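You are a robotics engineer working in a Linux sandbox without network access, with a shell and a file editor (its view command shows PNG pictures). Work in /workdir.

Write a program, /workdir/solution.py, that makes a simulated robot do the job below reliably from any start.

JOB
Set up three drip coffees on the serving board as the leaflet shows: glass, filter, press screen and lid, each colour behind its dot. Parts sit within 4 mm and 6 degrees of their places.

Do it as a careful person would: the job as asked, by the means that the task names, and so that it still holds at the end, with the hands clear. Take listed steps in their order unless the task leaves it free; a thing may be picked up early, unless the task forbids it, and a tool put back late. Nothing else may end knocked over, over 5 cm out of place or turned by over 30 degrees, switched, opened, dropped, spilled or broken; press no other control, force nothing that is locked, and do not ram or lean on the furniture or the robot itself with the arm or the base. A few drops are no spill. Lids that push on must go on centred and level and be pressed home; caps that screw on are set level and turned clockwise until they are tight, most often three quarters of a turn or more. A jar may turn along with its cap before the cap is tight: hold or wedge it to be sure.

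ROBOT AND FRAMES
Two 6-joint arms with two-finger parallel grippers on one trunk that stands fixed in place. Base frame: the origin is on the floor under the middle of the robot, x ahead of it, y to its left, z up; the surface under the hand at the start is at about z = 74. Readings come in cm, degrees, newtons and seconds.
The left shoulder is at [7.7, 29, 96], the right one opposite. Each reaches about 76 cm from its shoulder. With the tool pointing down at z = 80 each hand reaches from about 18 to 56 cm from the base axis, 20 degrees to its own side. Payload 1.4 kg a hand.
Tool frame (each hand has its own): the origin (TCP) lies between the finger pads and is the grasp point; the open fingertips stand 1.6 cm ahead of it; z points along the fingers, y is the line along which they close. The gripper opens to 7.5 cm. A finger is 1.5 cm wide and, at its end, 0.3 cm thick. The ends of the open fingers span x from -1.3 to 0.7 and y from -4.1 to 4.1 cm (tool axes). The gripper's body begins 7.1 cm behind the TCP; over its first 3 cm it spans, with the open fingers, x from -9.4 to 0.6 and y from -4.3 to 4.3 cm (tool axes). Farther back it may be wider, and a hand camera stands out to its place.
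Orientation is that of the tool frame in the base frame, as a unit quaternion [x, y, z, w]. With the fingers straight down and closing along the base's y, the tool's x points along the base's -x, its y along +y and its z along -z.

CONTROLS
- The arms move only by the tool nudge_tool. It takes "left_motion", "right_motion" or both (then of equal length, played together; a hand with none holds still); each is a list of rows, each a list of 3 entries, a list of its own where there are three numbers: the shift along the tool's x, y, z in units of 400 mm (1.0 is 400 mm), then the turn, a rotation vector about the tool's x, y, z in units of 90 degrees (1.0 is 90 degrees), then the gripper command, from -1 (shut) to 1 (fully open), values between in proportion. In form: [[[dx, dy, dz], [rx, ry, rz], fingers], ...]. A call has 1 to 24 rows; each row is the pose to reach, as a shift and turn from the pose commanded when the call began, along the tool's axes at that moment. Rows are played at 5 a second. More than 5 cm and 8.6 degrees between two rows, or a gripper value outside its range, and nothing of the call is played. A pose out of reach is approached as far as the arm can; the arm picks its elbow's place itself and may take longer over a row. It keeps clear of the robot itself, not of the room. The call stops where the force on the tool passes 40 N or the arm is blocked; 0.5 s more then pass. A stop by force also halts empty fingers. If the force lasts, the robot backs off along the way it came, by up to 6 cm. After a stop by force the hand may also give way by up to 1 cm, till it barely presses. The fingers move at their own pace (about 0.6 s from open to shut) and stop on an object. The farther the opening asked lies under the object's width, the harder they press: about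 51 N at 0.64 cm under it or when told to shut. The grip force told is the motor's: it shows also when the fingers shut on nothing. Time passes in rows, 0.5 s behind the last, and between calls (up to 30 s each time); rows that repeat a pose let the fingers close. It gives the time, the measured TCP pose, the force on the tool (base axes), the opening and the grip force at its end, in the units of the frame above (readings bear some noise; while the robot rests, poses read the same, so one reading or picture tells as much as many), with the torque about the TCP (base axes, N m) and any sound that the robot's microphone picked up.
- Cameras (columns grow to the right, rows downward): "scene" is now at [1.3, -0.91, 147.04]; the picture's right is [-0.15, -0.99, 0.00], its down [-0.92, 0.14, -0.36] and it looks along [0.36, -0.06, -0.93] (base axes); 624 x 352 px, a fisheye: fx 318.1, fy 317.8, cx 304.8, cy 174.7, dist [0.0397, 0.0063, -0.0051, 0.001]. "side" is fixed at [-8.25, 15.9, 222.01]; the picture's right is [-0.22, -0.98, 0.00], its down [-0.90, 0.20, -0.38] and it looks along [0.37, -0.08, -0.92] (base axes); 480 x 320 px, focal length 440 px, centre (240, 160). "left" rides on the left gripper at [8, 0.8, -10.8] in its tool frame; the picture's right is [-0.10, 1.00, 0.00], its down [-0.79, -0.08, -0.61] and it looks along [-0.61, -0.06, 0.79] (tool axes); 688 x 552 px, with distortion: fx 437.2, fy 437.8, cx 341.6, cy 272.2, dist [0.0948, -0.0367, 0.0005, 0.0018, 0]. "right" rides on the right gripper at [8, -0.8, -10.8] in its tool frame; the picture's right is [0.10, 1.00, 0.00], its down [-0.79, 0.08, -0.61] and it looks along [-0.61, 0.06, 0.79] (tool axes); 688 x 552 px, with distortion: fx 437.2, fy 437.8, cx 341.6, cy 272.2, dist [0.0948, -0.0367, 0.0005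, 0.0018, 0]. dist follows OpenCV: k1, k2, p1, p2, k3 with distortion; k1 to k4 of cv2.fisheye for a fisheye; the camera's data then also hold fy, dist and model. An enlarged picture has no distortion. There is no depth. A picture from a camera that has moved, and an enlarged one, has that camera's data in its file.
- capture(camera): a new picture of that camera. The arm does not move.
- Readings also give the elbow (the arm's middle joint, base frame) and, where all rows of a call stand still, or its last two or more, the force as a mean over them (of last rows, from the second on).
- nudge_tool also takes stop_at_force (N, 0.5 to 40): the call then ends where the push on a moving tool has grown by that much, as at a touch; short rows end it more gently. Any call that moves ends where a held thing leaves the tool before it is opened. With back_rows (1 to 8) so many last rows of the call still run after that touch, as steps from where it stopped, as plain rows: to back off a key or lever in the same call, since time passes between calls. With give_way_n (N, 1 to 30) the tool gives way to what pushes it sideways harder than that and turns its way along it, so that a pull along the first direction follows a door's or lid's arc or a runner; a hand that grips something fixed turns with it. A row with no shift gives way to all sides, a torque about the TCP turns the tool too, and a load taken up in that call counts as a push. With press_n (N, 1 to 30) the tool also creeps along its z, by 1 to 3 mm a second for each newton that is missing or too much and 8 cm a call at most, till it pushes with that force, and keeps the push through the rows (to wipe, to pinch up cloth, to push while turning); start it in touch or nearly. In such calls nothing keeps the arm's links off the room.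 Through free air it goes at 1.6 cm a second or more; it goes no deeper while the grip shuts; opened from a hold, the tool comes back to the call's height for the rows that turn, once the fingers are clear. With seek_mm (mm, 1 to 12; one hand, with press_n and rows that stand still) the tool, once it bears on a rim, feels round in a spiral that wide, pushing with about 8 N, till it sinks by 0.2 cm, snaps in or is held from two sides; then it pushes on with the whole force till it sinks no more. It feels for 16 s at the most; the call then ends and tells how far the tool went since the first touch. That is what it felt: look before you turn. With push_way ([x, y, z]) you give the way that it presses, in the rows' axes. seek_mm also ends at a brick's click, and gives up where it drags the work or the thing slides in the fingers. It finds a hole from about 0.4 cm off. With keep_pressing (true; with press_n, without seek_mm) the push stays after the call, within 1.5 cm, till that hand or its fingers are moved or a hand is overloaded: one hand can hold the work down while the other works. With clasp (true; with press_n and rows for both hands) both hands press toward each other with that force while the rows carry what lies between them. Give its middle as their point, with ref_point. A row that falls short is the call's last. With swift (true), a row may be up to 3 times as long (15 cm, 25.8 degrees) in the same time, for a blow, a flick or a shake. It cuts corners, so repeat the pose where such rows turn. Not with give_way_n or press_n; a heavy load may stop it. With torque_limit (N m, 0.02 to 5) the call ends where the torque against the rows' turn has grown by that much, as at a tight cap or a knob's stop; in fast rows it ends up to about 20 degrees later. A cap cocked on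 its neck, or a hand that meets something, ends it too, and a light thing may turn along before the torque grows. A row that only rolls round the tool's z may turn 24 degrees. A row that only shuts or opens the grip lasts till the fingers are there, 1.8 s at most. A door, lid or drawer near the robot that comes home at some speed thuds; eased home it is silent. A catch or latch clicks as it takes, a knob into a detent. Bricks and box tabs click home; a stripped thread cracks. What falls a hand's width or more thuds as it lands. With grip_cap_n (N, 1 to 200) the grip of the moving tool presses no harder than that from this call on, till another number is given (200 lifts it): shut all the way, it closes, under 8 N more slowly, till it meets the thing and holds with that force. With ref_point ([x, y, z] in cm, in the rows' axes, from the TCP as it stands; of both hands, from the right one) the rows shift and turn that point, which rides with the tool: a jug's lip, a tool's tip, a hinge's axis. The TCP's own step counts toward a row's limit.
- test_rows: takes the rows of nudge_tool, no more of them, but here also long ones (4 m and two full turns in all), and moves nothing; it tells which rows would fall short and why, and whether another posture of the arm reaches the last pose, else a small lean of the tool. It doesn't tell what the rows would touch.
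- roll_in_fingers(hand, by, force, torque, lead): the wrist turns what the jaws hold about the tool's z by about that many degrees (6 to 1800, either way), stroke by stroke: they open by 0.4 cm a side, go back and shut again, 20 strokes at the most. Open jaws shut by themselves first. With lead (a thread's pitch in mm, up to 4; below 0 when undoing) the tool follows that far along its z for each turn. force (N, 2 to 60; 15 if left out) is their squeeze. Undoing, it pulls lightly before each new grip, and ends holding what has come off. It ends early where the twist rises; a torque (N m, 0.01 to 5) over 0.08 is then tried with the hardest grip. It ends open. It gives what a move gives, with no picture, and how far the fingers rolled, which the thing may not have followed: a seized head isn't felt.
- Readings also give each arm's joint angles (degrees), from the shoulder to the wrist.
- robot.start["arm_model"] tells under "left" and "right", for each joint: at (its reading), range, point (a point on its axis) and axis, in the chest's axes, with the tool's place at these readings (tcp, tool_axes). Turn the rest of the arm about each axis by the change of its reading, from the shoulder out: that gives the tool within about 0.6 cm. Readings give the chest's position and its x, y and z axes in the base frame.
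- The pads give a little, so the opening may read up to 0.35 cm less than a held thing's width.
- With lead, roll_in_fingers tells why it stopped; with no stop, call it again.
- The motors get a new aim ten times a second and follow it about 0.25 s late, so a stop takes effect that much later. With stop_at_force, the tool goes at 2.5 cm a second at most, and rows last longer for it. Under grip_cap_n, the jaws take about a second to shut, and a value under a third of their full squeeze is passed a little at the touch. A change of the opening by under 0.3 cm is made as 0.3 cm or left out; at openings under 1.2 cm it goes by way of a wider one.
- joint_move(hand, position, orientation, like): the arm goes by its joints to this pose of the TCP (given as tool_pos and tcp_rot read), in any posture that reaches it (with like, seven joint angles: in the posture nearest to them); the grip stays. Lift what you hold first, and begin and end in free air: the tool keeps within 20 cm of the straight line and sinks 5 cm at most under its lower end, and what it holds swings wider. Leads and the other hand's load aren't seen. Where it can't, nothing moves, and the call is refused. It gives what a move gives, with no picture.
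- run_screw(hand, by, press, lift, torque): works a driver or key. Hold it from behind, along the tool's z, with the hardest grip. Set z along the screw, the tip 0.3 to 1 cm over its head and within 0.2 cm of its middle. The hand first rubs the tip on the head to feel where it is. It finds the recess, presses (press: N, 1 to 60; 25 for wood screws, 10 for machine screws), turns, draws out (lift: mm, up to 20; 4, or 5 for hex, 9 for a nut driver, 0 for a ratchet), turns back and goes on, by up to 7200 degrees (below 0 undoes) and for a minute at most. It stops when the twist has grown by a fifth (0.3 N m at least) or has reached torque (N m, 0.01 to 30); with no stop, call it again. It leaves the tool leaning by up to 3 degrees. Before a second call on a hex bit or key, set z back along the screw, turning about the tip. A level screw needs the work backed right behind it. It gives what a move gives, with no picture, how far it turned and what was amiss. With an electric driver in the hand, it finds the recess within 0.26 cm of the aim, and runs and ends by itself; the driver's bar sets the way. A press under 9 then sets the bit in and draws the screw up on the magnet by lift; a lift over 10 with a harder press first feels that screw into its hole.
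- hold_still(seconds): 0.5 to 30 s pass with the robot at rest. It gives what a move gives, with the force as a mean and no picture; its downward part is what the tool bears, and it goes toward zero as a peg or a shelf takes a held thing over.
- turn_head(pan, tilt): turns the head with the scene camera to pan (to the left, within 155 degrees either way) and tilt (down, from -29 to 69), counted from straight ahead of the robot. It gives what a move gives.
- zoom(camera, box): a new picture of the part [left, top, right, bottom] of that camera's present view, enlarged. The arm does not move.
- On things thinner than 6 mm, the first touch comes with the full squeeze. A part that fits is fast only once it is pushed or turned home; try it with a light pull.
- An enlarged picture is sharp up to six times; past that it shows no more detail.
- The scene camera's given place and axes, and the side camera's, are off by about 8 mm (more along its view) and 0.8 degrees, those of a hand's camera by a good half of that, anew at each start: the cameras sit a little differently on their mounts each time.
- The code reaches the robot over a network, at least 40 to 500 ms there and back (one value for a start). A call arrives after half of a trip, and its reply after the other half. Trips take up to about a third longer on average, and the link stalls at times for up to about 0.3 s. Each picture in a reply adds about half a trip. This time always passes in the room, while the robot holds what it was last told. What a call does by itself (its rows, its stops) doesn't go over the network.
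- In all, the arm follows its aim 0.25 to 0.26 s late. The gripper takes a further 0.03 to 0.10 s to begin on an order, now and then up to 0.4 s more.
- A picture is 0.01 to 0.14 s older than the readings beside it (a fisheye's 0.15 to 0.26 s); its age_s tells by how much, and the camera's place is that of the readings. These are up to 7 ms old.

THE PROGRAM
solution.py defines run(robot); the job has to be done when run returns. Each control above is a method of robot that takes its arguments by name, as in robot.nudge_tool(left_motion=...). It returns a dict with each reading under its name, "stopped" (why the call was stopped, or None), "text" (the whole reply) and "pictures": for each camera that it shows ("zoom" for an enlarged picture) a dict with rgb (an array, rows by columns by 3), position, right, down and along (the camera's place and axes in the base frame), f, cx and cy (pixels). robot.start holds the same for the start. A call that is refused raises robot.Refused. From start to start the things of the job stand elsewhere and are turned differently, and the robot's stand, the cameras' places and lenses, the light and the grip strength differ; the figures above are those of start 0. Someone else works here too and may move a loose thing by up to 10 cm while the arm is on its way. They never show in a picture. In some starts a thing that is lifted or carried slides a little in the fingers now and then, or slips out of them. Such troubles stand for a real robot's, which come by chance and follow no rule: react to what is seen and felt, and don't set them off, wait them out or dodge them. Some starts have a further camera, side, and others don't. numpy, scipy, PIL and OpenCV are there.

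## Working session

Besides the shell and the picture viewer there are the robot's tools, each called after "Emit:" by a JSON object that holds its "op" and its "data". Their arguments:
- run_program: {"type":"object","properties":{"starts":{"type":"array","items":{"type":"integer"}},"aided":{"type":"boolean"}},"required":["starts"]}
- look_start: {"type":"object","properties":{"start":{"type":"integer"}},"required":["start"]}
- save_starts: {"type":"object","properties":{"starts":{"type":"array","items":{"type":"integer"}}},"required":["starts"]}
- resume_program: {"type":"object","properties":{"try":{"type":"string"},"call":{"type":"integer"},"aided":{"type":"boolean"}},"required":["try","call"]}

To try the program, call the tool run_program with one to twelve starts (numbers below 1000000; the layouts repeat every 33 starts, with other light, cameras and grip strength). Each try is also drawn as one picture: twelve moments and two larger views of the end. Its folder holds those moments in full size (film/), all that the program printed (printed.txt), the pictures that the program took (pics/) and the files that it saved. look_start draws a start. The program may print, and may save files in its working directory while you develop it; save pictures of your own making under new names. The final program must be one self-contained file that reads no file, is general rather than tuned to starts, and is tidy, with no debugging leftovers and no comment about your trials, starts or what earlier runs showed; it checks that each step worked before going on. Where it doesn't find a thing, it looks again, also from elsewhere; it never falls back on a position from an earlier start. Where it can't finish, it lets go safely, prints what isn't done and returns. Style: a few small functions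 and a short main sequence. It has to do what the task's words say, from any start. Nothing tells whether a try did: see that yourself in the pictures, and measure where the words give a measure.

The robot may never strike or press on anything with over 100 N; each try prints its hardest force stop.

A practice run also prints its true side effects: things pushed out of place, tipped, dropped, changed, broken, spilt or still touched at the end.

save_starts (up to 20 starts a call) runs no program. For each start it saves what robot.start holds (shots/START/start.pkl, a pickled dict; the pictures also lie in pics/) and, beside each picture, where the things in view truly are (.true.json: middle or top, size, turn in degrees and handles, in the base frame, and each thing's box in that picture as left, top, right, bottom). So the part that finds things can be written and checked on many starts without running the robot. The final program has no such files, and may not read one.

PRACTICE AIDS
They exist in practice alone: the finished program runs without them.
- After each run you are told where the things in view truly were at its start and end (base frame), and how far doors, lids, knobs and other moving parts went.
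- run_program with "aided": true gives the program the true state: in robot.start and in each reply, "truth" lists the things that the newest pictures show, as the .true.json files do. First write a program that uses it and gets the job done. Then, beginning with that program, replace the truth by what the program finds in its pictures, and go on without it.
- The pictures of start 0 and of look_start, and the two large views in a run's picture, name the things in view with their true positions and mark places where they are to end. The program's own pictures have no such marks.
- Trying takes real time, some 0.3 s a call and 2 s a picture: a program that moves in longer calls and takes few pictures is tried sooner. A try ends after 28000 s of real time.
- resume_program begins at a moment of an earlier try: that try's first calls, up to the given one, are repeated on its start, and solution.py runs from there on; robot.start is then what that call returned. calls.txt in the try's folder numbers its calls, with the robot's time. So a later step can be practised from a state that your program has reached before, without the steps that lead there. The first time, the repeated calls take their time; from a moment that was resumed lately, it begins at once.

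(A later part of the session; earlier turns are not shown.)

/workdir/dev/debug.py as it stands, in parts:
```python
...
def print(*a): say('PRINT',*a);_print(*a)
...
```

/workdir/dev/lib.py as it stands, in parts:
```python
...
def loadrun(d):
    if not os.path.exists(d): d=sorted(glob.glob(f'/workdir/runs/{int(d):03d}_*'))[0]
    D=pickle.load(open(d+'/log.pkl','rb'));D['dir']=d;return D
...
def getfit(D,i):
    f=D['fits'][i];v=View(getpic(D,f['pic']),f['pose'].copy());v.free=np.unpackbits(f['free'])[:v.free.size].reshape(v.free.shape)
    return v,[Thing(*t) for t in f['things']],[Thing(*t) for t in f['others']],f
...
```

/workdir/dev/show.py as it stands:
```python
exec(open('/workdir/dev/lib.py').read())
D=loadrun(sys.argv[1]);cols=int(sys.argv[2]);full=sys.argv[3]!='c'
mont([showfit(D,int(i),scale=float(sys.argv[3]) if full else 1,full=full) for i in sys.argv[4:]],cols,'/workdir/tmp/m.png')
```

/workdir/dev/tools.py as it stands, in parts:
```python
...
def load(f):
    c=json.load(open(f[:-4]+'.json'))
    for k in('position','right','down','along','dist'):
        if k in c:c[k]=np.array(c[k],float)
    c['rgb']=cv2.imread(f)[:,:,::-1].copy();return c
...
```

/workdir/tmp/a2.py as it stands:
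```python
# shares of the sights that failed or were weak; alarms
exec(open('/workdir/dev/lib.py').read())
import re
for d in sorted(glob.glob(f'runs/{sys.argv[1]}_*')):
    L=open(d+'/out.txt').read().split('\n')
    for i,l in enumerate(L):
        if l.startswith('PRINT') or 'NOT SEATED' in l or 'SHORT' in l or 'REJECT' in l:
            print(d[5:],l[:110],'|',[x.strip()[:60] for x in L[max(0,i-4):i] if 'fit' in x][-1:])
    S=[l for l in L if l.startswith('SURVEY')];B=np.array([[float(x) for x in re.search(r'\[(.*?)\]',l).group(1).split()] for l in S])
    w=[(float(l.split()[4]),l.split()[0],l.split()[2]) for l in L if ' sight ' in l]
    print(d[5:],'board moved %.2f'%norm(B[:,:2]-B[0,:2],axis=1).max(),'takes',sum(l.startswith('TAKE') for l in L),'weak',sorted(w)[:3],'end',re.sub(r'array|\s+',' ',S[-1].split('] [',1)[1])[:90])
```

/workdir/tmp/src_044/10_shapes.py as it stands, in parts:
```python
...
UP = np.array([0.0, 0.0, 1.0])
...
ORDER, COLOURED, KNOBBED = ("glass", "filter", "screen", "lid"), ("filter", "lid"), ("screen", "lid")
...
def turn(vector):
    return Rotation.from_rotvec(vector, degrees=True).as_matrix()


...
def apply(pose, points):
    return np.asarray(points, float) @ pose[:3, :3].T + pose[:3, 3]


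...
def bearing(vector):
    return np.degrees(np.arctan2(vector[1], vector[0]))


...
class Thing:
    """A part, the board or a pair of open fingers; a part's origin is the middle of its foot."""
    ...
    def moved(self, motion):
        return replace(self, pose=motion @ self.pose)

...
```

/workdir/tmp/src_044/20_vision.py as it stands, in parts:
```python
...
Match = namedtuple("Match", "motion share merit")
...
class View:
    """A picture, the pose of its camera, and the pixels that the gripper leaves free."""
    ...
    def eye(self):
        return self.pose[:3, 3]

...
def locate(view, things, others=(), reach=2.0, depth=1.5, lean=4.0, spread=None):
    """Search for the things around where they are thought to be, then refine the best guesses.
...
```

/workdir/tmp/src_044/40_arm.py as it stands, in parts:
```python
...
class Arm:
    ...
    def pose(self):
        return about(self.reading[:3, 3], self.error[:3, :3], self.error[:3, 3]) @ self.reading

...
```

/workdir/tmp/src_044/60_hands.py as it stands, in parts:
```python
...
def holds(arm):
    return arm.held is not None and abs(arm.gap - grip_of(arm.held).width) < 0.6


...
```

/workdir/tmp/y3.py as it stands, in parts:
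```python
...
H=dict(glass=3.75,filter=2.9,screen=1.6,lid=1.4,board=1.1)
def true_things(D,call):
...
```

```bash
cd /workdir; python3 tmp/a2.py 045 2>&1 | cut -c1-200 | tail -50; grep -E "TAKE|PUT|SETDOWN|release|placed|PRINT|SURVEY|SHORT" runs/045_start75/out.txt | cut -c1-200 | head -40; grep -E "TAKE|SURVEY|placed" runs/045_start76/out.txt | tail -16 | cut -c1-200
```

```text
045_start71 PRINT Looking again: the glass is not where it was. | ['fit51 sight glass share 0.09 m 0.09 [-0.16  0.14  0.11] [ 2.']
045_start71 board moved 0.06 takes 15 weak [(0.09, 'fit51', 'glass'), (0.5, 'fit139', 'glass'), (0.51, 'fit225', 'screen')] end 4, 4, 4] [ ([-0.1 , -0.16]),  ([-0.04, 0.12]),  ([-0.17, 0.13])] missing
045_start73 board moved 0.05 takes 13 weak [(0.47, 'fit31', 'glass'), (0.48, 'fit62', 'board'), (0.49, 'fit165', 'screen')] end 4, 4, 4] [ ([0.11, 0.11]),  ([-0.05, 0.12]),  ([ 0.06, -0.03])] missing 
045_start74 board moved 0.07 takes 12 weak [(0.46, 'fit60', 'board'), (0.53, 'fit48', 'board'), (0.54, 'fit121', 'glass')] end 4, 4, 4] [ ([-0.03, 0.03]),  ([-0.11, 0.06]),  ([-0.01, -0.04])] missing 
045_start75 PRINT Looking again: the board is not where it was. | ['fit67 sight board share 0.20 m 0.16 [-0.15  0.38  0.24] [-0.']
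045_start75 board moved 0.30 takes 14 weak [(0.2, 'fit67', 'board'), (0.49, 'fit56', 'glass'), (0.5, 'fit99', 'glass')] end 4, 4, 4] [ ([ 0.07, -0.04]),  ([0.16, 0.04]),  ([ 0.12, -0.03])] missing [] 
045_start76 PRINT Looking again: the filter is not where it was. | ['fit116 sight filter share 0.13 m 0.12 [-0.36 -0.02  0.06] [-']
045_start76 board moved 0.27 takes 14 weak [(0.13, 'fit116', 'filter'), (0.51, 'fit42', 'glass'), (0.51, 'fit51', 'board')] end 4, 4, 4] [ ([-0.05, -0.07]),  ([-0.11, 0.11]),  ([-0.05, -0.03])] missin
045_start79 board moved 0.02 takes 13 weak [(0.49, 'fit214', 'screen'), (0.52, 'fit199', 'screen'), (0.52, 'fit44', 'glass')] end 4, 4, 4] [ ([-0.15, 0.07]),  ([-0.04, -0.07]),  ([-0.13, 0.07])] missi
045_start80 board moved 0.03 takes 13 weak [(0.55, 'fit65', 'board'), (0.57, 'fit60', 'glass'), (0.58, 'fit107', 'glass')] end 4, 4, 4] [ ([-0.05, 0.07]),  ([0. , 0.04]),  ([-0. , 0.12])] missing [] o
045_start82         err [ 0.74  2.12 -1.84] [ 2.3  4.4 -0.8] REJECTED | ['fit104 sight glass share 0.39 m 0.31 [-0.63  0.96  1.04] [ 3']
045_start82 PRINT Looking again: the glass is not where it was. | ['fit104 sight glass share 0.39 m 0.31 [-0.63  0.96  1.04] [ 3']
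045_start82   at release [0.09 0.15 0.48] [ 0.3 -0.2 -0. ] NOT SEATED | ['fit264 sight filter share 0.71 m 0.70 [ 0.08 -0.11  0.  ] [-']
045_start82 board moved 0.04 takes 13 weak [(0.39, 'fit104', 'glass'), (0.49, 'fit162', 'glass'), (0.5, 'fit161', 'glass')] end 4, 4, 4] [ ([0.11, 0.05]),  ([0.14, 0.17]),  ([0.01, 0. ])] missing [] o
045_start83 board moved 0.04 takes 14 weak [(0.53, 'fit197', 'screen'), (0.55, 'fit113', 'glass'), (0.55, 'fit196', 'screen')] end 4, 4, 4] [ ([0.06, 0.16]),  ([0.02, 0.03]),  ([0.01, 0.2 ])] missing 
045_start93 board moved 0.01 takes 13 weak [(0.5, 'fit213', 'screen'), (0.52, 'fit43', 'glass'), (0.53, 'fit214', 'screen')] end 4, 4, 4] [ ([-0.17, 0.12]),  ([-0.03, 0.04]),  ([0.03, 0.1 ])] missing 
045_start96 PRINT Looking again: the left arm did not get there (stopped in row 5 (left hand): the held thing left the too | []
045_start96 board moved 0.05 takes 14 weak [(0.44, 'fit41', 'glass'), (0.46, 'fit94', 'board'), (0.52, 'fit143', 'glass')] end 4, 4, 4] [ ([0.08, 0.17]),  ([-0.04, 0.05]),  ([-0.02, 0.15])] missing []
045_start97 board moved 0.03 takes 14 weak [(0.52, 'fit31', 'glass'), (0.53, 'fit186', 'screen'), (0.53, 'fit53', 'board')] end 4, 4, 4] [ ([-0.02, 0.1 ]),  ([0.23, 0.07]),  ([0.01, 0.02])] missing []
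SURVEY [48.85 -7.23 74.  ] [0, 0, 0] [] missing [] off-table []
TAKE right glass  [35.33 15.3  74.  ]  tilt 27 head 57
PUT [ 49.89 -17.73  75.2 ] head 16
  at release [0.01 0.   0.11] [ 0.  -0.3 -0. ] 
  placed [ 0.2  -0.1  -0.03] [ 0.2 -0.1  0. ]
TAKE left glass  [52.56 13.94 74.  ]  tilt 30 head -19
PUT [49.85 -7.23 75.2 ] head -40
  at release [0.06 0.06 0.08] [0.2 0.3 0. ] 
  placed [ 0.01 -0.19 -0.03] [-0.  -0.2 -0. ]
TAKE left glass  [62.03 14.13 74.  ]  tilt 30 head -16
PUT [49.82  3.27 75.2 ] head -31
PRINT Looking again: the board is not where it was.
SETDOWN [62.03 14.13 74.  ] lean 0 tilt 30 head -16 y 74
SURVEY [48.62 -7.06 74.  ] [0, 1, 1] [array([ 0.  , -0.17]), array([ 0.15, -0.14])] missing [] off-table []
TAKE left glass  [62.13 14.18 74.  ]  tilt 30 head -16
PUT [49.45  3.45 75.2 ] head -31
  at release [ 0.09 -0.    0.11] [ 0.  0. -0.] 
  placed [-0.12  0.02 -0.05] [-0.1 -0.2  0. ]
SURVEY [48.61 -7.06 74.01] [1, 1, 1] [array([-0.15,  0.06]), array([ 0.  , -0.18]), array([ 0.15, -0.15])] missing [] off-table []
TAKE left filter yellow [46.37 22.92 74.  ]  tilt 33 head -10
PUT [49.61 -7.1  82.11] head -40
  at release [-0.04  0.09  0.06] [ 0.3  0.3 -0. ] 
  placed [-0.13 -0.12  0.  ] [-0.4 -0.4  0. ]
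TAKE left filter red [39.73 35.28 74.  ]  tilt 27 head 9
PUT [49.41  3.47 82.11] head -31
  at release [ 0.07 -0.03  0.14] [-0.  -0.2  0. ] 
  placed [ 0.02 -0.01 -0.01] [-0.2 -0.3  0. ]
TAKE left filter blue [51.13 41.35 74.  ]  tilt 27 head 14
SETDOWN [34.  0. 74.] lean 0 tilt 27 head -47 y 43
SURVEY [48.61 -7.06 74.01] [2, 2, 1] [array([0.03, 0.02]), array([-0.08, -0.16]), array([ 0.15, -0.14])] missing [] off-table []
TAKE right filter blue [34.05  0.27 74.  ]  tilt 27 head 47
PUT [ 49.85 -17.6   82.11] head 16
  at release [0.03 0.08 0.15] [-0.  -0.1  0. ] 
  placed [ 0.11  0.08 -0.02] [ 0.  -0.1  0. ]
SURVEY [48.61 -7.06 74.01] [2, 2, 2] [array([0.03, 0.02]), array([-0.09, -0.16]), array([ 0.18, -0.01])] missing [] off-table []
TAKE right screen  [ 47.34 -31.46  74.  ]  tilt 30 head -2
PUT [49.44  3.46 84.51] head 38
  at release [-0.01  0.04 -0.  ] [-0.1  0.   0. ] 
  placed [-0.16 -0.1   0.14] [-0.2  0.9 -0. ]
TAKE right screen  [ 54.78 -29.    74.  ]  tilt 27 head 1
  placed [ 0.01 -0.07 -0.  ] [ 0.1 -0.2  0. ]
SURVEY [47.81 -7.84 74.01] [2, 2, 2] [array([ 0.  , -0.03]), array([ 0.13, -0.11]), array([ 0.02, -0.09])] missing [] off-table []
TAKE right screen  [ 36.07 -23.47  74.  ]  tilt 30 head 12
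  placed [-0.22 -0.16  0.06] [-0.9  1.7  0. ]
TAKE right screen  [ 31.34 -36.23  74.  ]  tilt 27 head -14
  placed [-0.31 -0.07  0.1 ] [-0.2  3.3  0. ]
TAKE right screen  [ 48.39 -28.27  74.  ]  tilt 30 head 62
  placed [-0.26 -0.14  0.11] [-0.4  2.   0. ]
SURVEY [47.81 -7.84 74.01] [3, 3, 3] [array([-0.04, -0.01]), array([-0.08,  0.07]), array([ 0.04, -0.  ])] missing [] off-table []
TAKE right lid red [ 44.24 -47.48  74.  ]  tilt 30 head -25
  placed [ 0.   -0.06 -0.09] [ 0.1 -0.  -0. ]
TAKE right lid yellow [ 61.2  -41.52  74.  ]  tilt 27 head -12
  placed [ 0.02 -0.03 -0.01] [ 0.2  0.7 -0. ]
TAKE right lid blue [ 62.44 -53.68  74.  ]  tilt 33 head -23
  placed [ 0.01 -0.08 -0.06] [ 0.1  0.2 -0. ]
SURVEY [47.8  -7.84 74.01] [4, 4, 4] [array([-0.05, -0.07]), array([-0.11,  0.11]), array([-0.05, -0.03])] missing [] off-table []
```

```bash
cd /workdir; grep -B26 -A8 "fit67 " runs/045_start75/out.txt | cut -c1-150; python3 dev/show.py runs/045_start75 2 1 59 62 65 67
```

```text
 62 t106 l rows 3 [61.3  13.93 82.17] F [-10.    2.2  -3.1] gap 5.42 20.1   
PUT [49.82  3.27 75.2 ] head -31
 63 t108 l rows 10 [47.48  3.62 85.69] F [ 4.1 -2.3 -2.1] gap 5.42 19.7   
      fit57 watch_hold glass share 0.50 m 0.50 [-0.05 -0.02 -0.06] [ 0.2 -0.8 -0.1]
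      fit58 watch_hold glass share 0.50 m 0.50 [-0.05 -0.02 -0.06] [ 0.2 -0.8 -0.1]
      fit59 sight board share 0.68 m 0.68 [ 0.07  0.04 -0.11] [0.2 0.1 0. ]
        err [ 0.12  0.98 -0.31] [ 0.2 -0.6  2.9] 
 65 t112 l rows 4 [49.37  2.5  83.26] F [-6.5  4.5 -0.4] gap 5.42 19.6   
      fit60 watch_hold glass share 0.49 m 0.48 [-0.29 -0.09  0.15] [ 0.4 -1.5 -0.2]
      fit61 watch_hold glass share 0.49 m 0.49 [-0.29 -0.09  0.15] [ 0.4 -1.5 -0.2]
      fit62 sight board share 0.66 m 0.66 [ 0.02  0.06 -0.08] [ 0.  -0.   0.1]
        err [ 0.11  0.93 -0.24] [ 0.2 -0.6  2.9] 
 67 t114 l rows 2 [49.25  2.81 82.89] F [-6.4  3.4 -0.8] gap 5.42 19.7   
      fit63 watch_hold glass share 0.53 m 0.53 [-0.21 -0.08  0.15] [ 0.4 -0.5 -0.1]
      fit64 sight board share 0.65 m 0.65 [ 0.07  0.08 -0.01] [-0.1  0.   0.2]
        err [ 0.07  0.83 -0.21] [ 0.3 -0.6  2.7] 
 69 t116 l rows 3 [49.05  3.15 82.26] F [-4.7  3.1 -1.2] gap 5.42 19.7   
 70 t117 l rows 2 [49.02  2.94 82.13] F [-4.4  2.7 -1.5] gap 5.42 20.1   
 71 t118 l rows 3 [49.45  2.85 81.52] F [-2.   0.4  5.1] gap 5.42 19.6   
 72 t120 l rows 3 [49.78  2.39 81.18] F [-3.5  3.1  3.1] gap 5.4 19.5   
 73 t121 l rows 3 [49.57  2.55 81.22] F [-2.5  2.1  1.9] gap 5.4 19.2   
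 74 t122 l rows 3 [49.42  2.72 81.22] F [ 5.7 -3.5  4.2] gap 5.4 19.4   
 75 t123 l rows 2 [49.31  2.79 81.15] F [-0.6 -0.1  4. ] gap 5.4 18.8   
 76 t124 l rows 2 [49.18  2.89 81.15] F [-2.   1.1  4.9] gap 5.4 19.0   
      fit65 watch_hold glass share 0.24 m 0.17 [0.08 0.13 0.05] [-1.2  0.   0.7]
      fit66 watch_hold glass share 0.34 m 0.26 [ 1.6   0.18 -0.47] [-0.8 10.6  0.6]
      fit67 sight board share 0.20 m 0.16 [-0.15  0.38  0.24] [-0.2 -0.1  0. ]
PRINT Looking again: the board is not where it was.
      fit68 watch_hold glass share 0.55 m 0.53 [-0.16  0.01 -0.58] [-0.  1.  0.]
SETDOWN [62.03 14.13 74.  ] lean 0 tilt 30 head -16 y 74
 79 t127 l rows 4 [47.13  4.12 83.84] F [ 0.3  0.2 -3.2] gap 5.4 18.6   
 80 t130 l rows 11 [61.77 13.63 83.56] F [-5.9  2.1 -1.4] gap 5.4 19.2   
 81 t132 l rows 7 [61.96 13.45 79.4 ] F [-9.4  3.2  0.4] gap 5.4 19.3   
 82 t134 l rows 5 [62.01 13.41 79.35] F [ 3.9  0.4 -1.2] gap 7.49 0.0   
 83 t135 l rows 4 [62.14 13.26 83.9 ] F [ 0.7  0.2 -1.8] gap 7.49 0.0   
```

View /workdir/tmp/m.png

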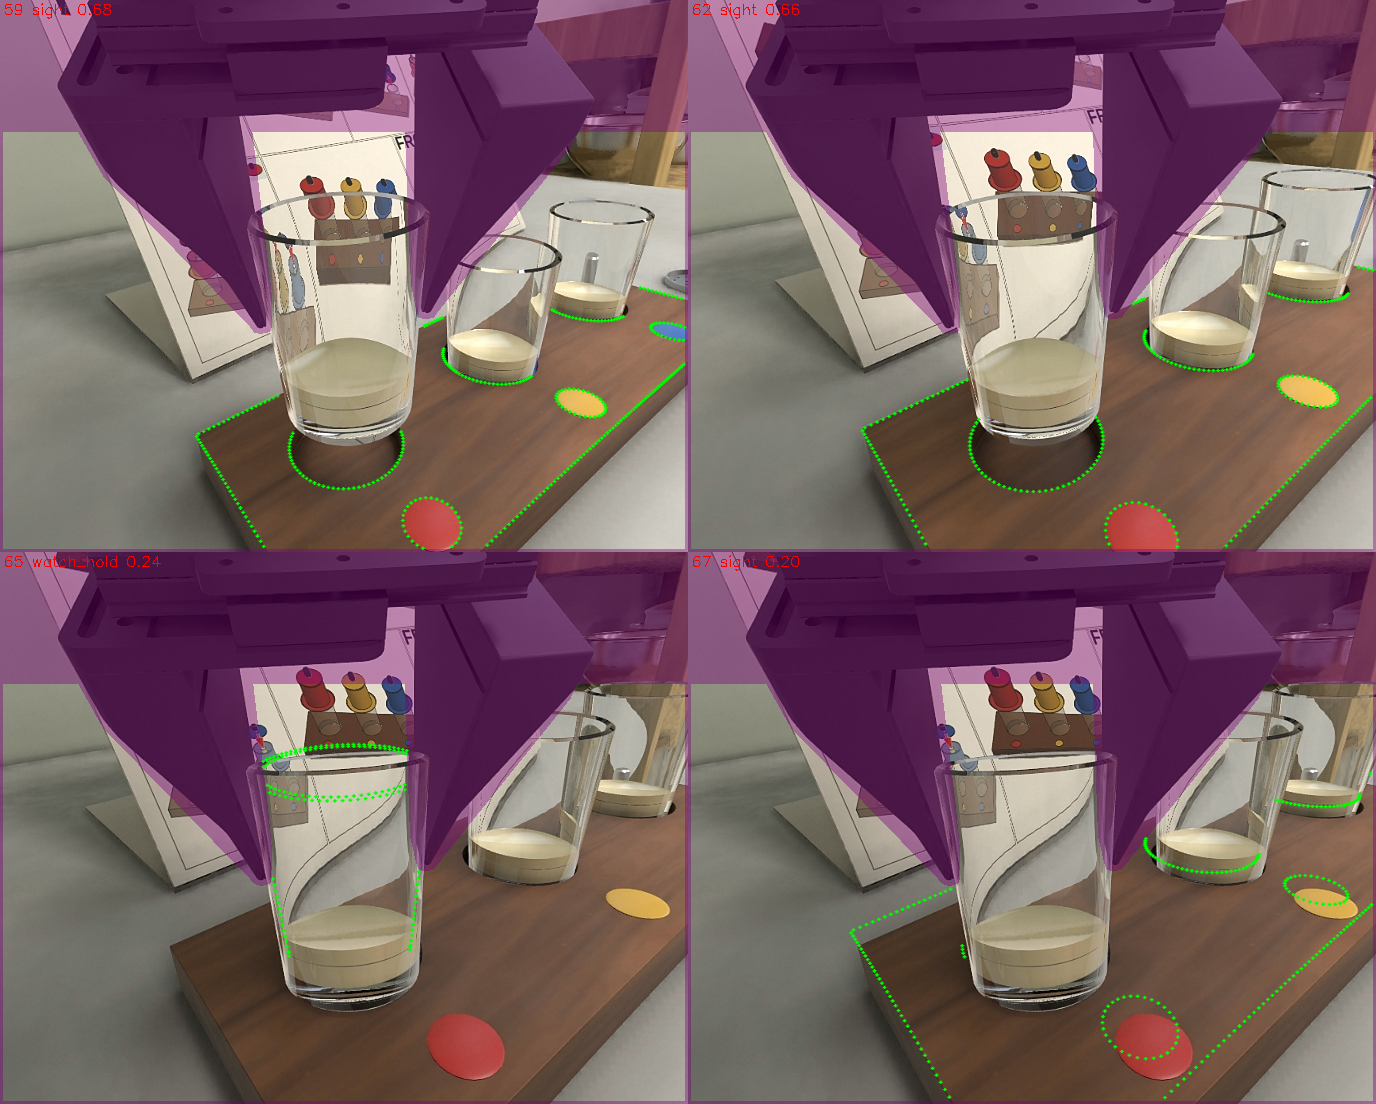

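```bash
cd /workdir; python3 dev/show.py runs/045_start75 3 c 57 60 63; python3 - <<'E'
import cv2
im=cv2.imread('/workdir/tmp/m.png');cv2.imwrite('/workdir/tmp/m.png',cv2.resize(im,None,fx=1.25,fy=1.25,interpolation=cv2.INTER_CUBIC))
E
ls runs/045_start75/film | head -20
```

```text
00_0s.png
01_26s.png
02_51s.png
03_76s.png
04_100s.png
05_124s.png
06_177s.png
07_232s.png
08_290s.png
09_383s.png
10_472s.png
11_565s.png
```

View /workdir/tmp/m.png

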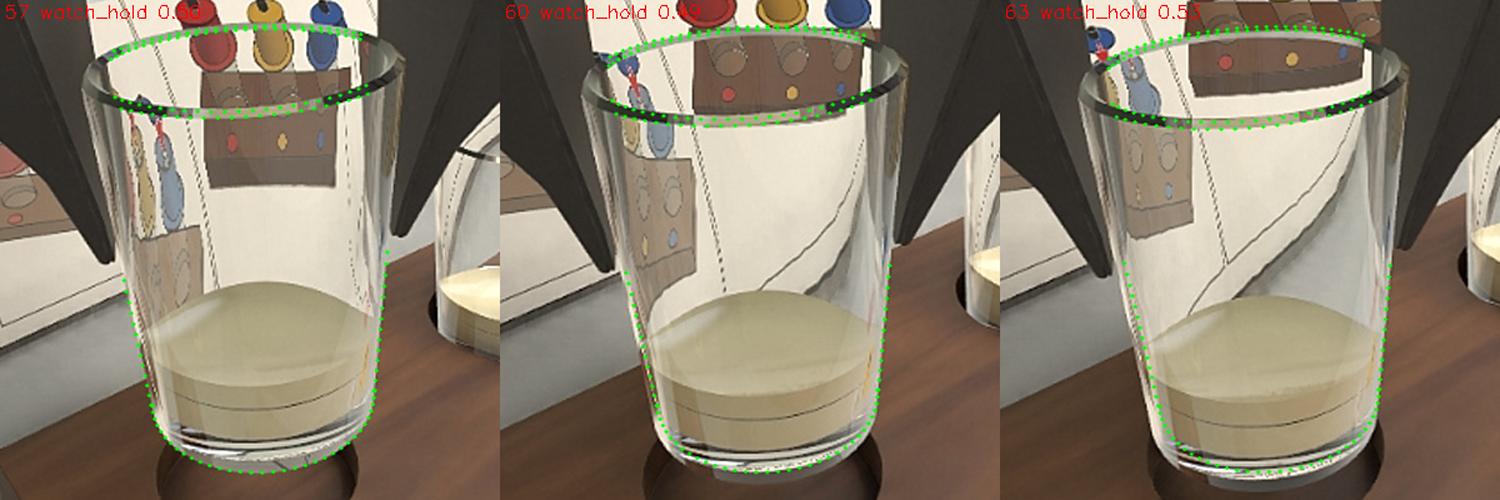

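View /workdir/runs/045_start75/film.png

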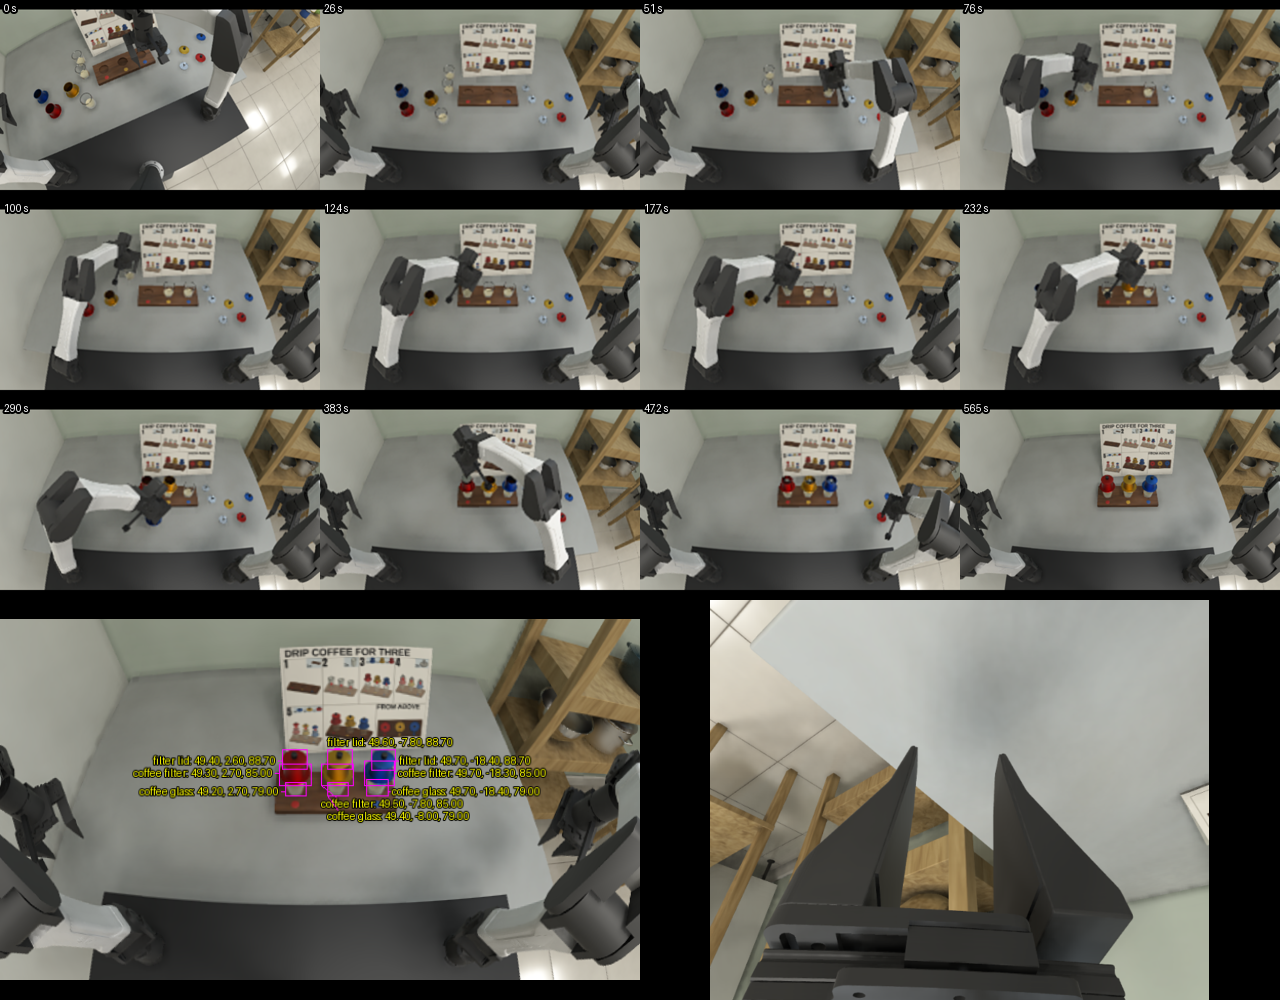

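```bash
cd /workdir; cat tmp/y3.py; echo ------; cat tmp/y8.py; echo -----; cat tmp/y5.py
```

```text
exec(open('/workdir/dev/lib.py').read())
H=dict(glass=3.75,filter=2.9,screen=1.6,lid=1.4,board=1.1)
def true_things(D,call):
    T=[]
    tb=[x for e in D['log'][:max(call,30)] for x in e.get('truth',[]) if 'board' in x['name']][-1]
    B=Thing('board',pose_of(np.array(tb['centre'])-1.1*UP,turn((tb['yaw']+90)*UP)))
    for x in D['log'][call-1]['truth']:
        k=x['name'].split()[-1]
        if k in ORDER:
            c=np.array(x['centre']);z=c[2]-H[k]
            for zz in(74,75.2,82.1,84.5,87.2,87.3):
                if abs(z-zz)<0.07: z=zz
            T.append(Thing(k,pose_of((c[0],c[1],z))))
    return B,T
def samples(run,kind):
    for d in sorted(glob.glob(f'runs/{run}_*')):
        if d.endswith('013_start13'):continue
        D=loadrun(d)
        for s in D['sights']:
            f=D['fits'][s['fit']+1] if s['fit']+1<len(D['fits']) else None
            if s['who']=='put' and f['things'][0][0]==kind and len(s['things'])>=1+(kind!='glass'):
                v,T,O,f=getfit(D,s['fit']+1);B,TT=true_things(D,s['call'])
                toT=B.pose@inv(s['things'][-1][1]);v.pose=toT@v.pose
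                p=min([t for t in TT if t.kind==kind],key=lambda t:norm(t.place-apply(toT,T[0].place)))
                m=locate(v,[t for t in TT if t.kind=='glass' and t.place[2]>75]+[B],[t for t in TT if t.kind!='glass'],0.4,0.4,1)
                v.pose=inv(m.motion)@v.pose
                yield v,p,[t for t in TT if t is not p],m.share
if __name__=='__main__':
    S=list(samples('013','filter'));pickle.dump([(v.picture,v.pose,v.free,(p.kind,p.pose),[(t.kind,t.pose) for t in O]) for v,p,O,_ in S],open('tmp/filt.pkl','wb'))
    print(np.array([s[3] for s in S]))
    mont([overlay(v,[p],O,out=500) for v,p,O,_ in S[:6]],3,'tmp/m.png')
------
exec(open('/workdir/tmp/y3.py').read().split('def samples')[0])
import types
from multiprocessing import Pool
def surveys(D):
    z=[i for i,p in enumerate(D['pics']) if 'dist' not in p];return [z[k:k+3] for k in range(0,len(z),3)]
def one(d):
    D=loadrun(d);R=[]
    B=Bench(types.SimpleNamespace(start=pickle.load(open(f'shots/0/start.pkl','rb'))))
    for n,S in enumerate(surveys(D)):
        p=getpic(D,S[0]);V=[View(p,camera_pose(p)@B.head.mount)];TB,TT=true_things(D,p['call'])
        B.read_board(V)
        for st in range(3):B.read_stack(V[0],st)
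        B.read_board(V)
        for st,stack in enumerate(B.stacks):
            for k,p in enumerate(stack):
                if k<len(stack)-2 or k==0 and len(stack)>1:continue
                m=locate(V[0],[p],[o for o in B.placed+[B.board] if o is not p],0.6,0,0,spread=[.4,.4,.01,.05,.05,.05])
                a=apply(inv(B.board.pose),p.moved(m.motion).place);t=min([apply(inv(TB.pose),t.place) for t in TT if t.kind==p.kind],key=lambda t:norm(t-a))
                R.append((k,len(stack),st,*(a-t)[:2],m.share))
    return R
R=np.array(sum(Pool(2).map(one,sorted(glob.glob(f'runs/{sys.argv[1]}_*'))),[]))
for k,n in sorted(set(map(tuple,R[:,:2].astype(int)))):
    r=R[(R[:,0]==k)&(R[:,1]==n)];print(ORDER[k],n,len(r),'err mean',r[:,3:5].mean(0),'sd',r[:,3:5].std(0),'max',abs(r[:,3:5]).max(0),'share',np.percentile(r[:,5],[0,50]))
-----
exec(open('/workdir/tmp/y3.py').read().split('def samples')[0])
from multiprocessing import Pool
def near(TT,kind,p): return min([t for t in TT if t.kind==kind],key=lambda t:norm(t.place-p))
def mid(t): return apply(t.pose,H[t.kind]*UP)
def one(d):
    D=loadrun(d);S=D['sights'];R=[]
    for i,s in enumerate(S):
        if not(s['who']=='put' and S[i-1]['held']):continue
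        kind=S[i-1]['held'][0];r=dict(kind=kind,arm=s['arm'],d=d)
        for name,q in(('hover',S[i-2]),('low',S[i-1]),('after',s)):
            B,TT=true_things(D,q['call']);toT=B.pose@inv(q['things'][-1][1])
            v,T,O,f=getfit(D,q['fit']);v.pose=toT@inv(f['match'][0])@v.pose
            part=Thing(kind,toT@(q['held'][1] if q['held'] else D['fits'][q['fit']+1]['match'][0]@D['fits'][q['fit']+1]['things'][0][1]));tp=near(TT,kind,part.place)
            base=[near(TT,t.kind,apply(toT,t.place)) for t in T[:-1]]+[B];O=[t.moved(toT) for t in O]
            m=locate(v,base,O,0.5,0.5,1.0);v.pose=inv(m.motion)@v.pose;part=part.moved(inv(m.motion))
            if q['held']:
                A=inv(m.motion)@toT@q['pose'];p0=v.pose;v.pose=inv(A)@p0
                m2=locate(v,[part.moved(inv(A))],[t.moved(inv(A)) for t in base] if name=='low' else [],1.0,0.5,6.0,spread=[0.5,0.1,0.5,1.5,6,1.5]);part=part.moved(A@m2.motion@inv(A))
            else:
                m2=locate(v,[part],base,0.6,0.5,3.0);part=part.moved(m2.motion)
            h=turn(-bearing(q['pose'][:3,2])*UP);r[name]=np.r_[h@(mid(part)-mid(tp)),m.share,m2.share]
        R.append(r)
    return R
R=sum(Pool(2).map(one,sorted(glob.glob(f'runs/{sys.argv[1]}_*'))),[])
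for kind in ORDER:
    for name in('hover','low','after'):
        a=np.array([r[name] for r in R if r['kind']==kind]);print('%-7s%-6s'%(kind,name),a.mean(0),a[:,:3].std(0),'max',abs(a[:,:3]).max(0),'min shares',a[:,3:].min(0))
```

```bash
cd /workdir; cat > tmp/c4.py <<'E'
# collect hold sequences (pictures before the descent) with the true middle in the tool frame
exec(open('/workdir/tmp/y3.py').read().split('def samples')[0])
out=[]
for d in sorted(sum([glob.glob(f'runs/{r}_*') for r in('013','015','019','024','025')],[])):
    if d.endswith('013_start13'):continue
    D=loadrun(d);seq=None
    for s in D['sights']:
        if s['who']=='take' or s['who']=='put': seq=None;continue
        if s['who']!='lower_into' or s['things'][0][0]=='board' and s['held'][0]!='glass': continue
        pic=D['fits'][s['fit']]['pic'];k=s['fit']
        while D['fits'][k-1]['pic']==pic:k-=1
        f=D['fits'][k]
        if f['who']!='watch_hold':continue
        try: B,TT=true_things(D,s['call'])
        except IndexError: continue
        toT=B.pose@inv(s['things'][-1][1]);kind=s['held'][0];m=apply(toT@s['held'][1],H[kind]*UP)
        C=[np.array(x['centre']) for x in D['log'][s['call']-1]['truth'] if x['name'].endswith(kind)]
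        if not C: continue
        c=min(C,key=lambda c:norm(c-m))
        if norm(c-m)>2:continue
        if seq is None: seq=[];out.append((d,kind,seq))
        seq.append(dict(pic=D['pics'][pic],pose=f['pose'],free=f['free'],held=f['things'][0],others=f['others'],tool=toT@s['pose'],true=apply(inv(toT@s['pose']),c),fit=k,old=inv(s['pose'])@s['held'][1]))
pickle.dump(out,open('tmp/holds.pkl','wb'))
for k in ORDER: print(k,sum(o[1]==k for o in out),sum(len(o[2]) for o in out if o[1]==k))
E
python3 tmp/c4.py
cat > tmp/c5.py <<'E'
exec(open('/workdir/tmp/y3.py').read().split('def samples')[0])
from multiprocessing import Pool
HS=[h for h in pickle.load(open('tmp/holds.pkl','rb')) if h[1] in sys.argv[1].split(',')]
def view(e):
    v=View(dict(e['pic'],rgb=cv2.imdecode(e['pic']['rgb'],1)),e['pose'].copy());v.free=np.unpackbits(e['free'])[:v.free.size].reshape(v.free.shape);return v
def pol(doubts,good=0.52,gain=0.05):
    def f(v,held):
        match=Match(np.eye(4),0.,0.)
        for doubt in doubts:
            if match.share<good:
                w=locate(v,[held],[],doubt,0.6*doubt,6*doubt,spread=[doubt/2,0.1,doubt/2,1.5,6*doubt,1.5])
                match=w if w.merit>match.merit+gain else match
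        return held.moved(match.motion) if match.share>0.33 else held
    return f
POL={'none':lambda v,h:h,'now':pol((1.,3.)),'0.1':pol((0.1,1.,3.)),'0.2':pol((0.2,1.,3.))}
if len(sys.argv)>2: exec(open(sys.argv[2]).read())
def one(i):
    d,kind,seq=HS[i];seq=[e for e in seq[:next((k for k,e in enumerate(seq) if e['others']),99)]];V=[view(e) for e in seq];R={}
    if not seq:return None
    for n,f in POL.items():
        held=Thing(*seq[0]['held'])
        for v,e in zip(V,seq): held=f(v,held)
        h=turn(-bearing(e['tool'][:3,2])*UP)@e['tool'][:3,:3];R[n]=np.r_[h@(apply(held.pose,H[kind]*UP)-e['true']),bearing(held.pose[[2,0],2])-bearing(seq[0]['held'][1][[2,0],2])]
    return d,kind,seq[-1]['fit'],R
R=[r for r in Pool(2).map(one,range(len(HS))) if r]
for kind in sys.argv[1].split(','):
    for n in POL:
        a=np.array([r[3][n] for r in R if r[1]==kind]);x=np.sort(norm(a[:,:2],axis=1))
        print('%-7s%-6s'%(kind,n),len(a),'med',np.median(a,0),'sd',a.std(0),'xy 50/90',np.percentile(x,[50,90]),'top',x[-6:])
pickle.dump(R,open('tmp/c5.pkl','wb'))
E
time python3 tmp/c5.py glass
```

```text
glass 119 369
filter 111 342
screen 99 305
lid 78 235
glass  none   119 med [ 0.01  0.02 -0.06  0.  ] sd [0.07 0.04 0.43 0.  ] xy 50/90 [0.06 0.13] top [0.15 0.18 0.18 0.19 0.19 0.21]
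glass  now    119 med [ 0.    0.01 -0.04  0.15] sd [0.06 0.03 0.06 0.91] xy 50/90 [0.06 0.1 ] top [0.13 0.13 0.13 0.17 0.17 0.27]
glass  0.1    119 med [-0.01  0.01 -0.04  0.04] sd [0.06 0.03 0.06 0.87] xy 50/90 [0.06 0.09] top [0.1  0.1  0.11 0.11 0.12 0.27]
glass  0.2    119 med [-0.01  0.01 -0.04  0.1 ] sd [0.06 0.03 0.05 0.85] xy 50/90 [0.06 0.09] top [0.1  0.11 0.11 0.11 0.12 0.29]
real	3m31.648s
user	6m46.557s
sys	0m0.570s
```

```bash
cd /workdir; cat > tmp/c6.py <<'E'
exec(open('/workdir/tmp/c5.py').read().split('def one')[0].replace('sys.argv[1]','"glass"'))
D=loadrun('runs/045_start75')
for n,f in POL.items():
    held=None
    for i in(57,60,63):
        v,T,O,_=getfit(D,i);held=held or T[0];held=f(v,held);print(n,i,held.place-getfit(D,57)[1][0].place)
E
python3 tmp/c6.py; sed -i "s/^POL={'none':lambda v,h:h,'now':pol((1.,3.)),'0.1':pol((0.1,1.,3.)),'0.2':pol((0.2,1.,3.))}/POL={'none':lambda v,h:h,'now':pol((1.,3.)),'0.1':pol((0.1,1.,3.))}/" tmp/c5.py; time python3 tmp/c5.py filter,screen,lid
```

```text
none 57 [0. 0. 0.]
none 60 [0. 0. 0.]
none 63 [0. 0. 0.]
now 57 [-0.05 -0.02 -0.06]
now 60 [-0.34 -0.11  0.09]
now 63 [-0.55 -0.19  0.23]
0.1 57 [-0.05 -0.02 -0.02]
0.1 60 [-0.07  0.    0.04]
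0.1 63 [-0.05 -0.02  0.01]
0.2 57 [-0.05 -0.02 -0.06]
0.2 60 [-0.07  0.    0.04]
0.2 63 [-0.05 -0.02  0.01]
filter none   111 med [ 0.03  0.02 -0.06  0.  ] sd [0.08 0.03 0.08 0.  ] xy 50/90 [0.07 0.16] top [0.18 0.19 0.19 0.2  0.23 0.24]
filter now    111 med [ 0.06  0.03 -0.01 -0.06] sd [0.05 0.03 0.04 0.31] xy 50/90 [0.08 0.12] top [0.13 0.13 0.13 0.15 0.16 0.2 ]
filter 0.1    111 med [ 0.06  0.03 -0.01 -0.06] sd [0.05 0.03 0.04 0.31] xy 50/90 [0.08 0.11] top [0.13 0.13 0.14 0.15 0.16 0.2 ]
screen none   99 med [ 0.08 -0.02 -0.03  0.  ] sd [0.14 0.07 0.17 0.  ] xy 50/90 [0.12 0.21] top [0.24 0.26 0.3  0.34 0.71 0.79]
screen now    99 med [ 0.02 -0.02  0.01  0.3 ] sd [0.11 0.07 0.1  0.89] xy 50/90 [0.09 0.19] top [0.21 0.23 0.26 0.26 0.38 0.73]
screen 0.1    99 med [ 0.05 -0.02 -0.01  0.08] sd [0.1  0.07 0.09 0.84] xy 50/90 [0.09 0.17] top [0.21 0.23 0.24 0.24 0.37 0.76]
lid    none   78 med [ 0.03 -0.04 -0.07  0.  ] sd [0.12 0.1  0.1  0.  ] xy 50/90 [0.13 0.24] top [0.27 0.3  0.3  0.3  0.34 0.37]
lid    now    78 med [ 0.01 -0.04 -0.04  0.07] sd [0.12 0.1  0.06 0.27] xy 50/90 [0.11 0.28] top [0.3  0.31 0.33 0.34 0.34 0.36]
lid    0.1    78 med [ 0.01 -0.04 -0.04  0.03] sd [0.12 0.1  0.05 0.27] xy 50/90 [0.11 0.27] top [0.3  0.31 0.31 0.31 0.32 0.35]
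real	2m57.325s
user	5m37.897s
sys	0m1.552s
```

```bash
cd /workdir; cat > tmp/c7.py <<'E'
exec(open('/workdir/dev/lib.py').read())
R={k:[] for k in ORDER}
for d in sorted(sum([glob.glob(f'runs/{r}_*') for r in sys.argv[1:]],[])):
    D=loadrun(d);S=D['sights'];L=D['log']
    for a,b in zip(S,S[1:]):
        if b['who']=='lower_into' and b['reach']==0.3 and a['who']=='lower_into':
            h=a['arm'];calls=L[a['call']:b['call']-1];P=[np.array(L[a['call']-2][h+'_tool_pos'])]+[np.array(e[h+'_tool_pos']) for e in calls]
            G=[]
            for e,prev in zip(calls,[x for x in L[:a['call']] if x['name']=='nudge_tool'][-1:]+calls):
                Rm=Rotation.from_quat(prev[h+'_tcp_rot']).as_matrix();G.append(np.array(prev[h+'_tool_pos'])+Rm@np.array(e['args'][h+'_motion'][-1][0])*40)
            k=[i for i,g in enumerate(G) if g[2]<G[-1][2]+0.2][0]
            R[a['held'][0]].append((len(G)-k,*(P[k+1]-G[k]),*(P[-1]-G[-1]),k,d,calls[k]['n']))
for k,r in R.items():
    a=np.array([x[:8] for x in r],float);print(k,len(a),'calls',np.bincount(a[:,0].astype(int)),'pre',np.bincount(a[:,7].astype(int)),'first xy',np.percentile(norm(a[:,1:3],axis=1),[50,90,100]),'z',np.percentile(a[:,3],[0,50,90,100]),'last xy',np.percentile(norm(a[:,4:6],axis=1),[50,90,100]))
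    for x in r:
        if x[0]>2: print('    ',x[8:],x[0],np.array(x[1:4]),np.array(x[4:7]))
E
python3 tmp/c7.py 045 018
```

```text
glass 72 calls [ 0 72] pre [ 0 46 18  7  1] first xy [0.07 0.13 0.18] z [-0.11  0.05  0.22  0.29] last xy [0.07 0.13 0.18]
filter 74 calls [ 0 73  1] pre [ 0 42 24  7  1] first xy [0.07 0.13 0.23] z [-0.12  0.06  0.2   0.31] last xy [0.07 0.12 0.2 ]
screen 74 calls [ 0 73  1] pre [ 0 46 21  5  1  1] first xy [0.08 0.12 0.29] z [-0.13  0.07  0.19  0.4 ] last xy [0.08 0.12 0.17]
lid 73 calls [ 0 73] pre [ 0 38 26  8  1] first xy [0.06 0.11 0.14] z [-0.12  0.04  0.19  0.38] last xy [0.06 0.11 0.14]
```

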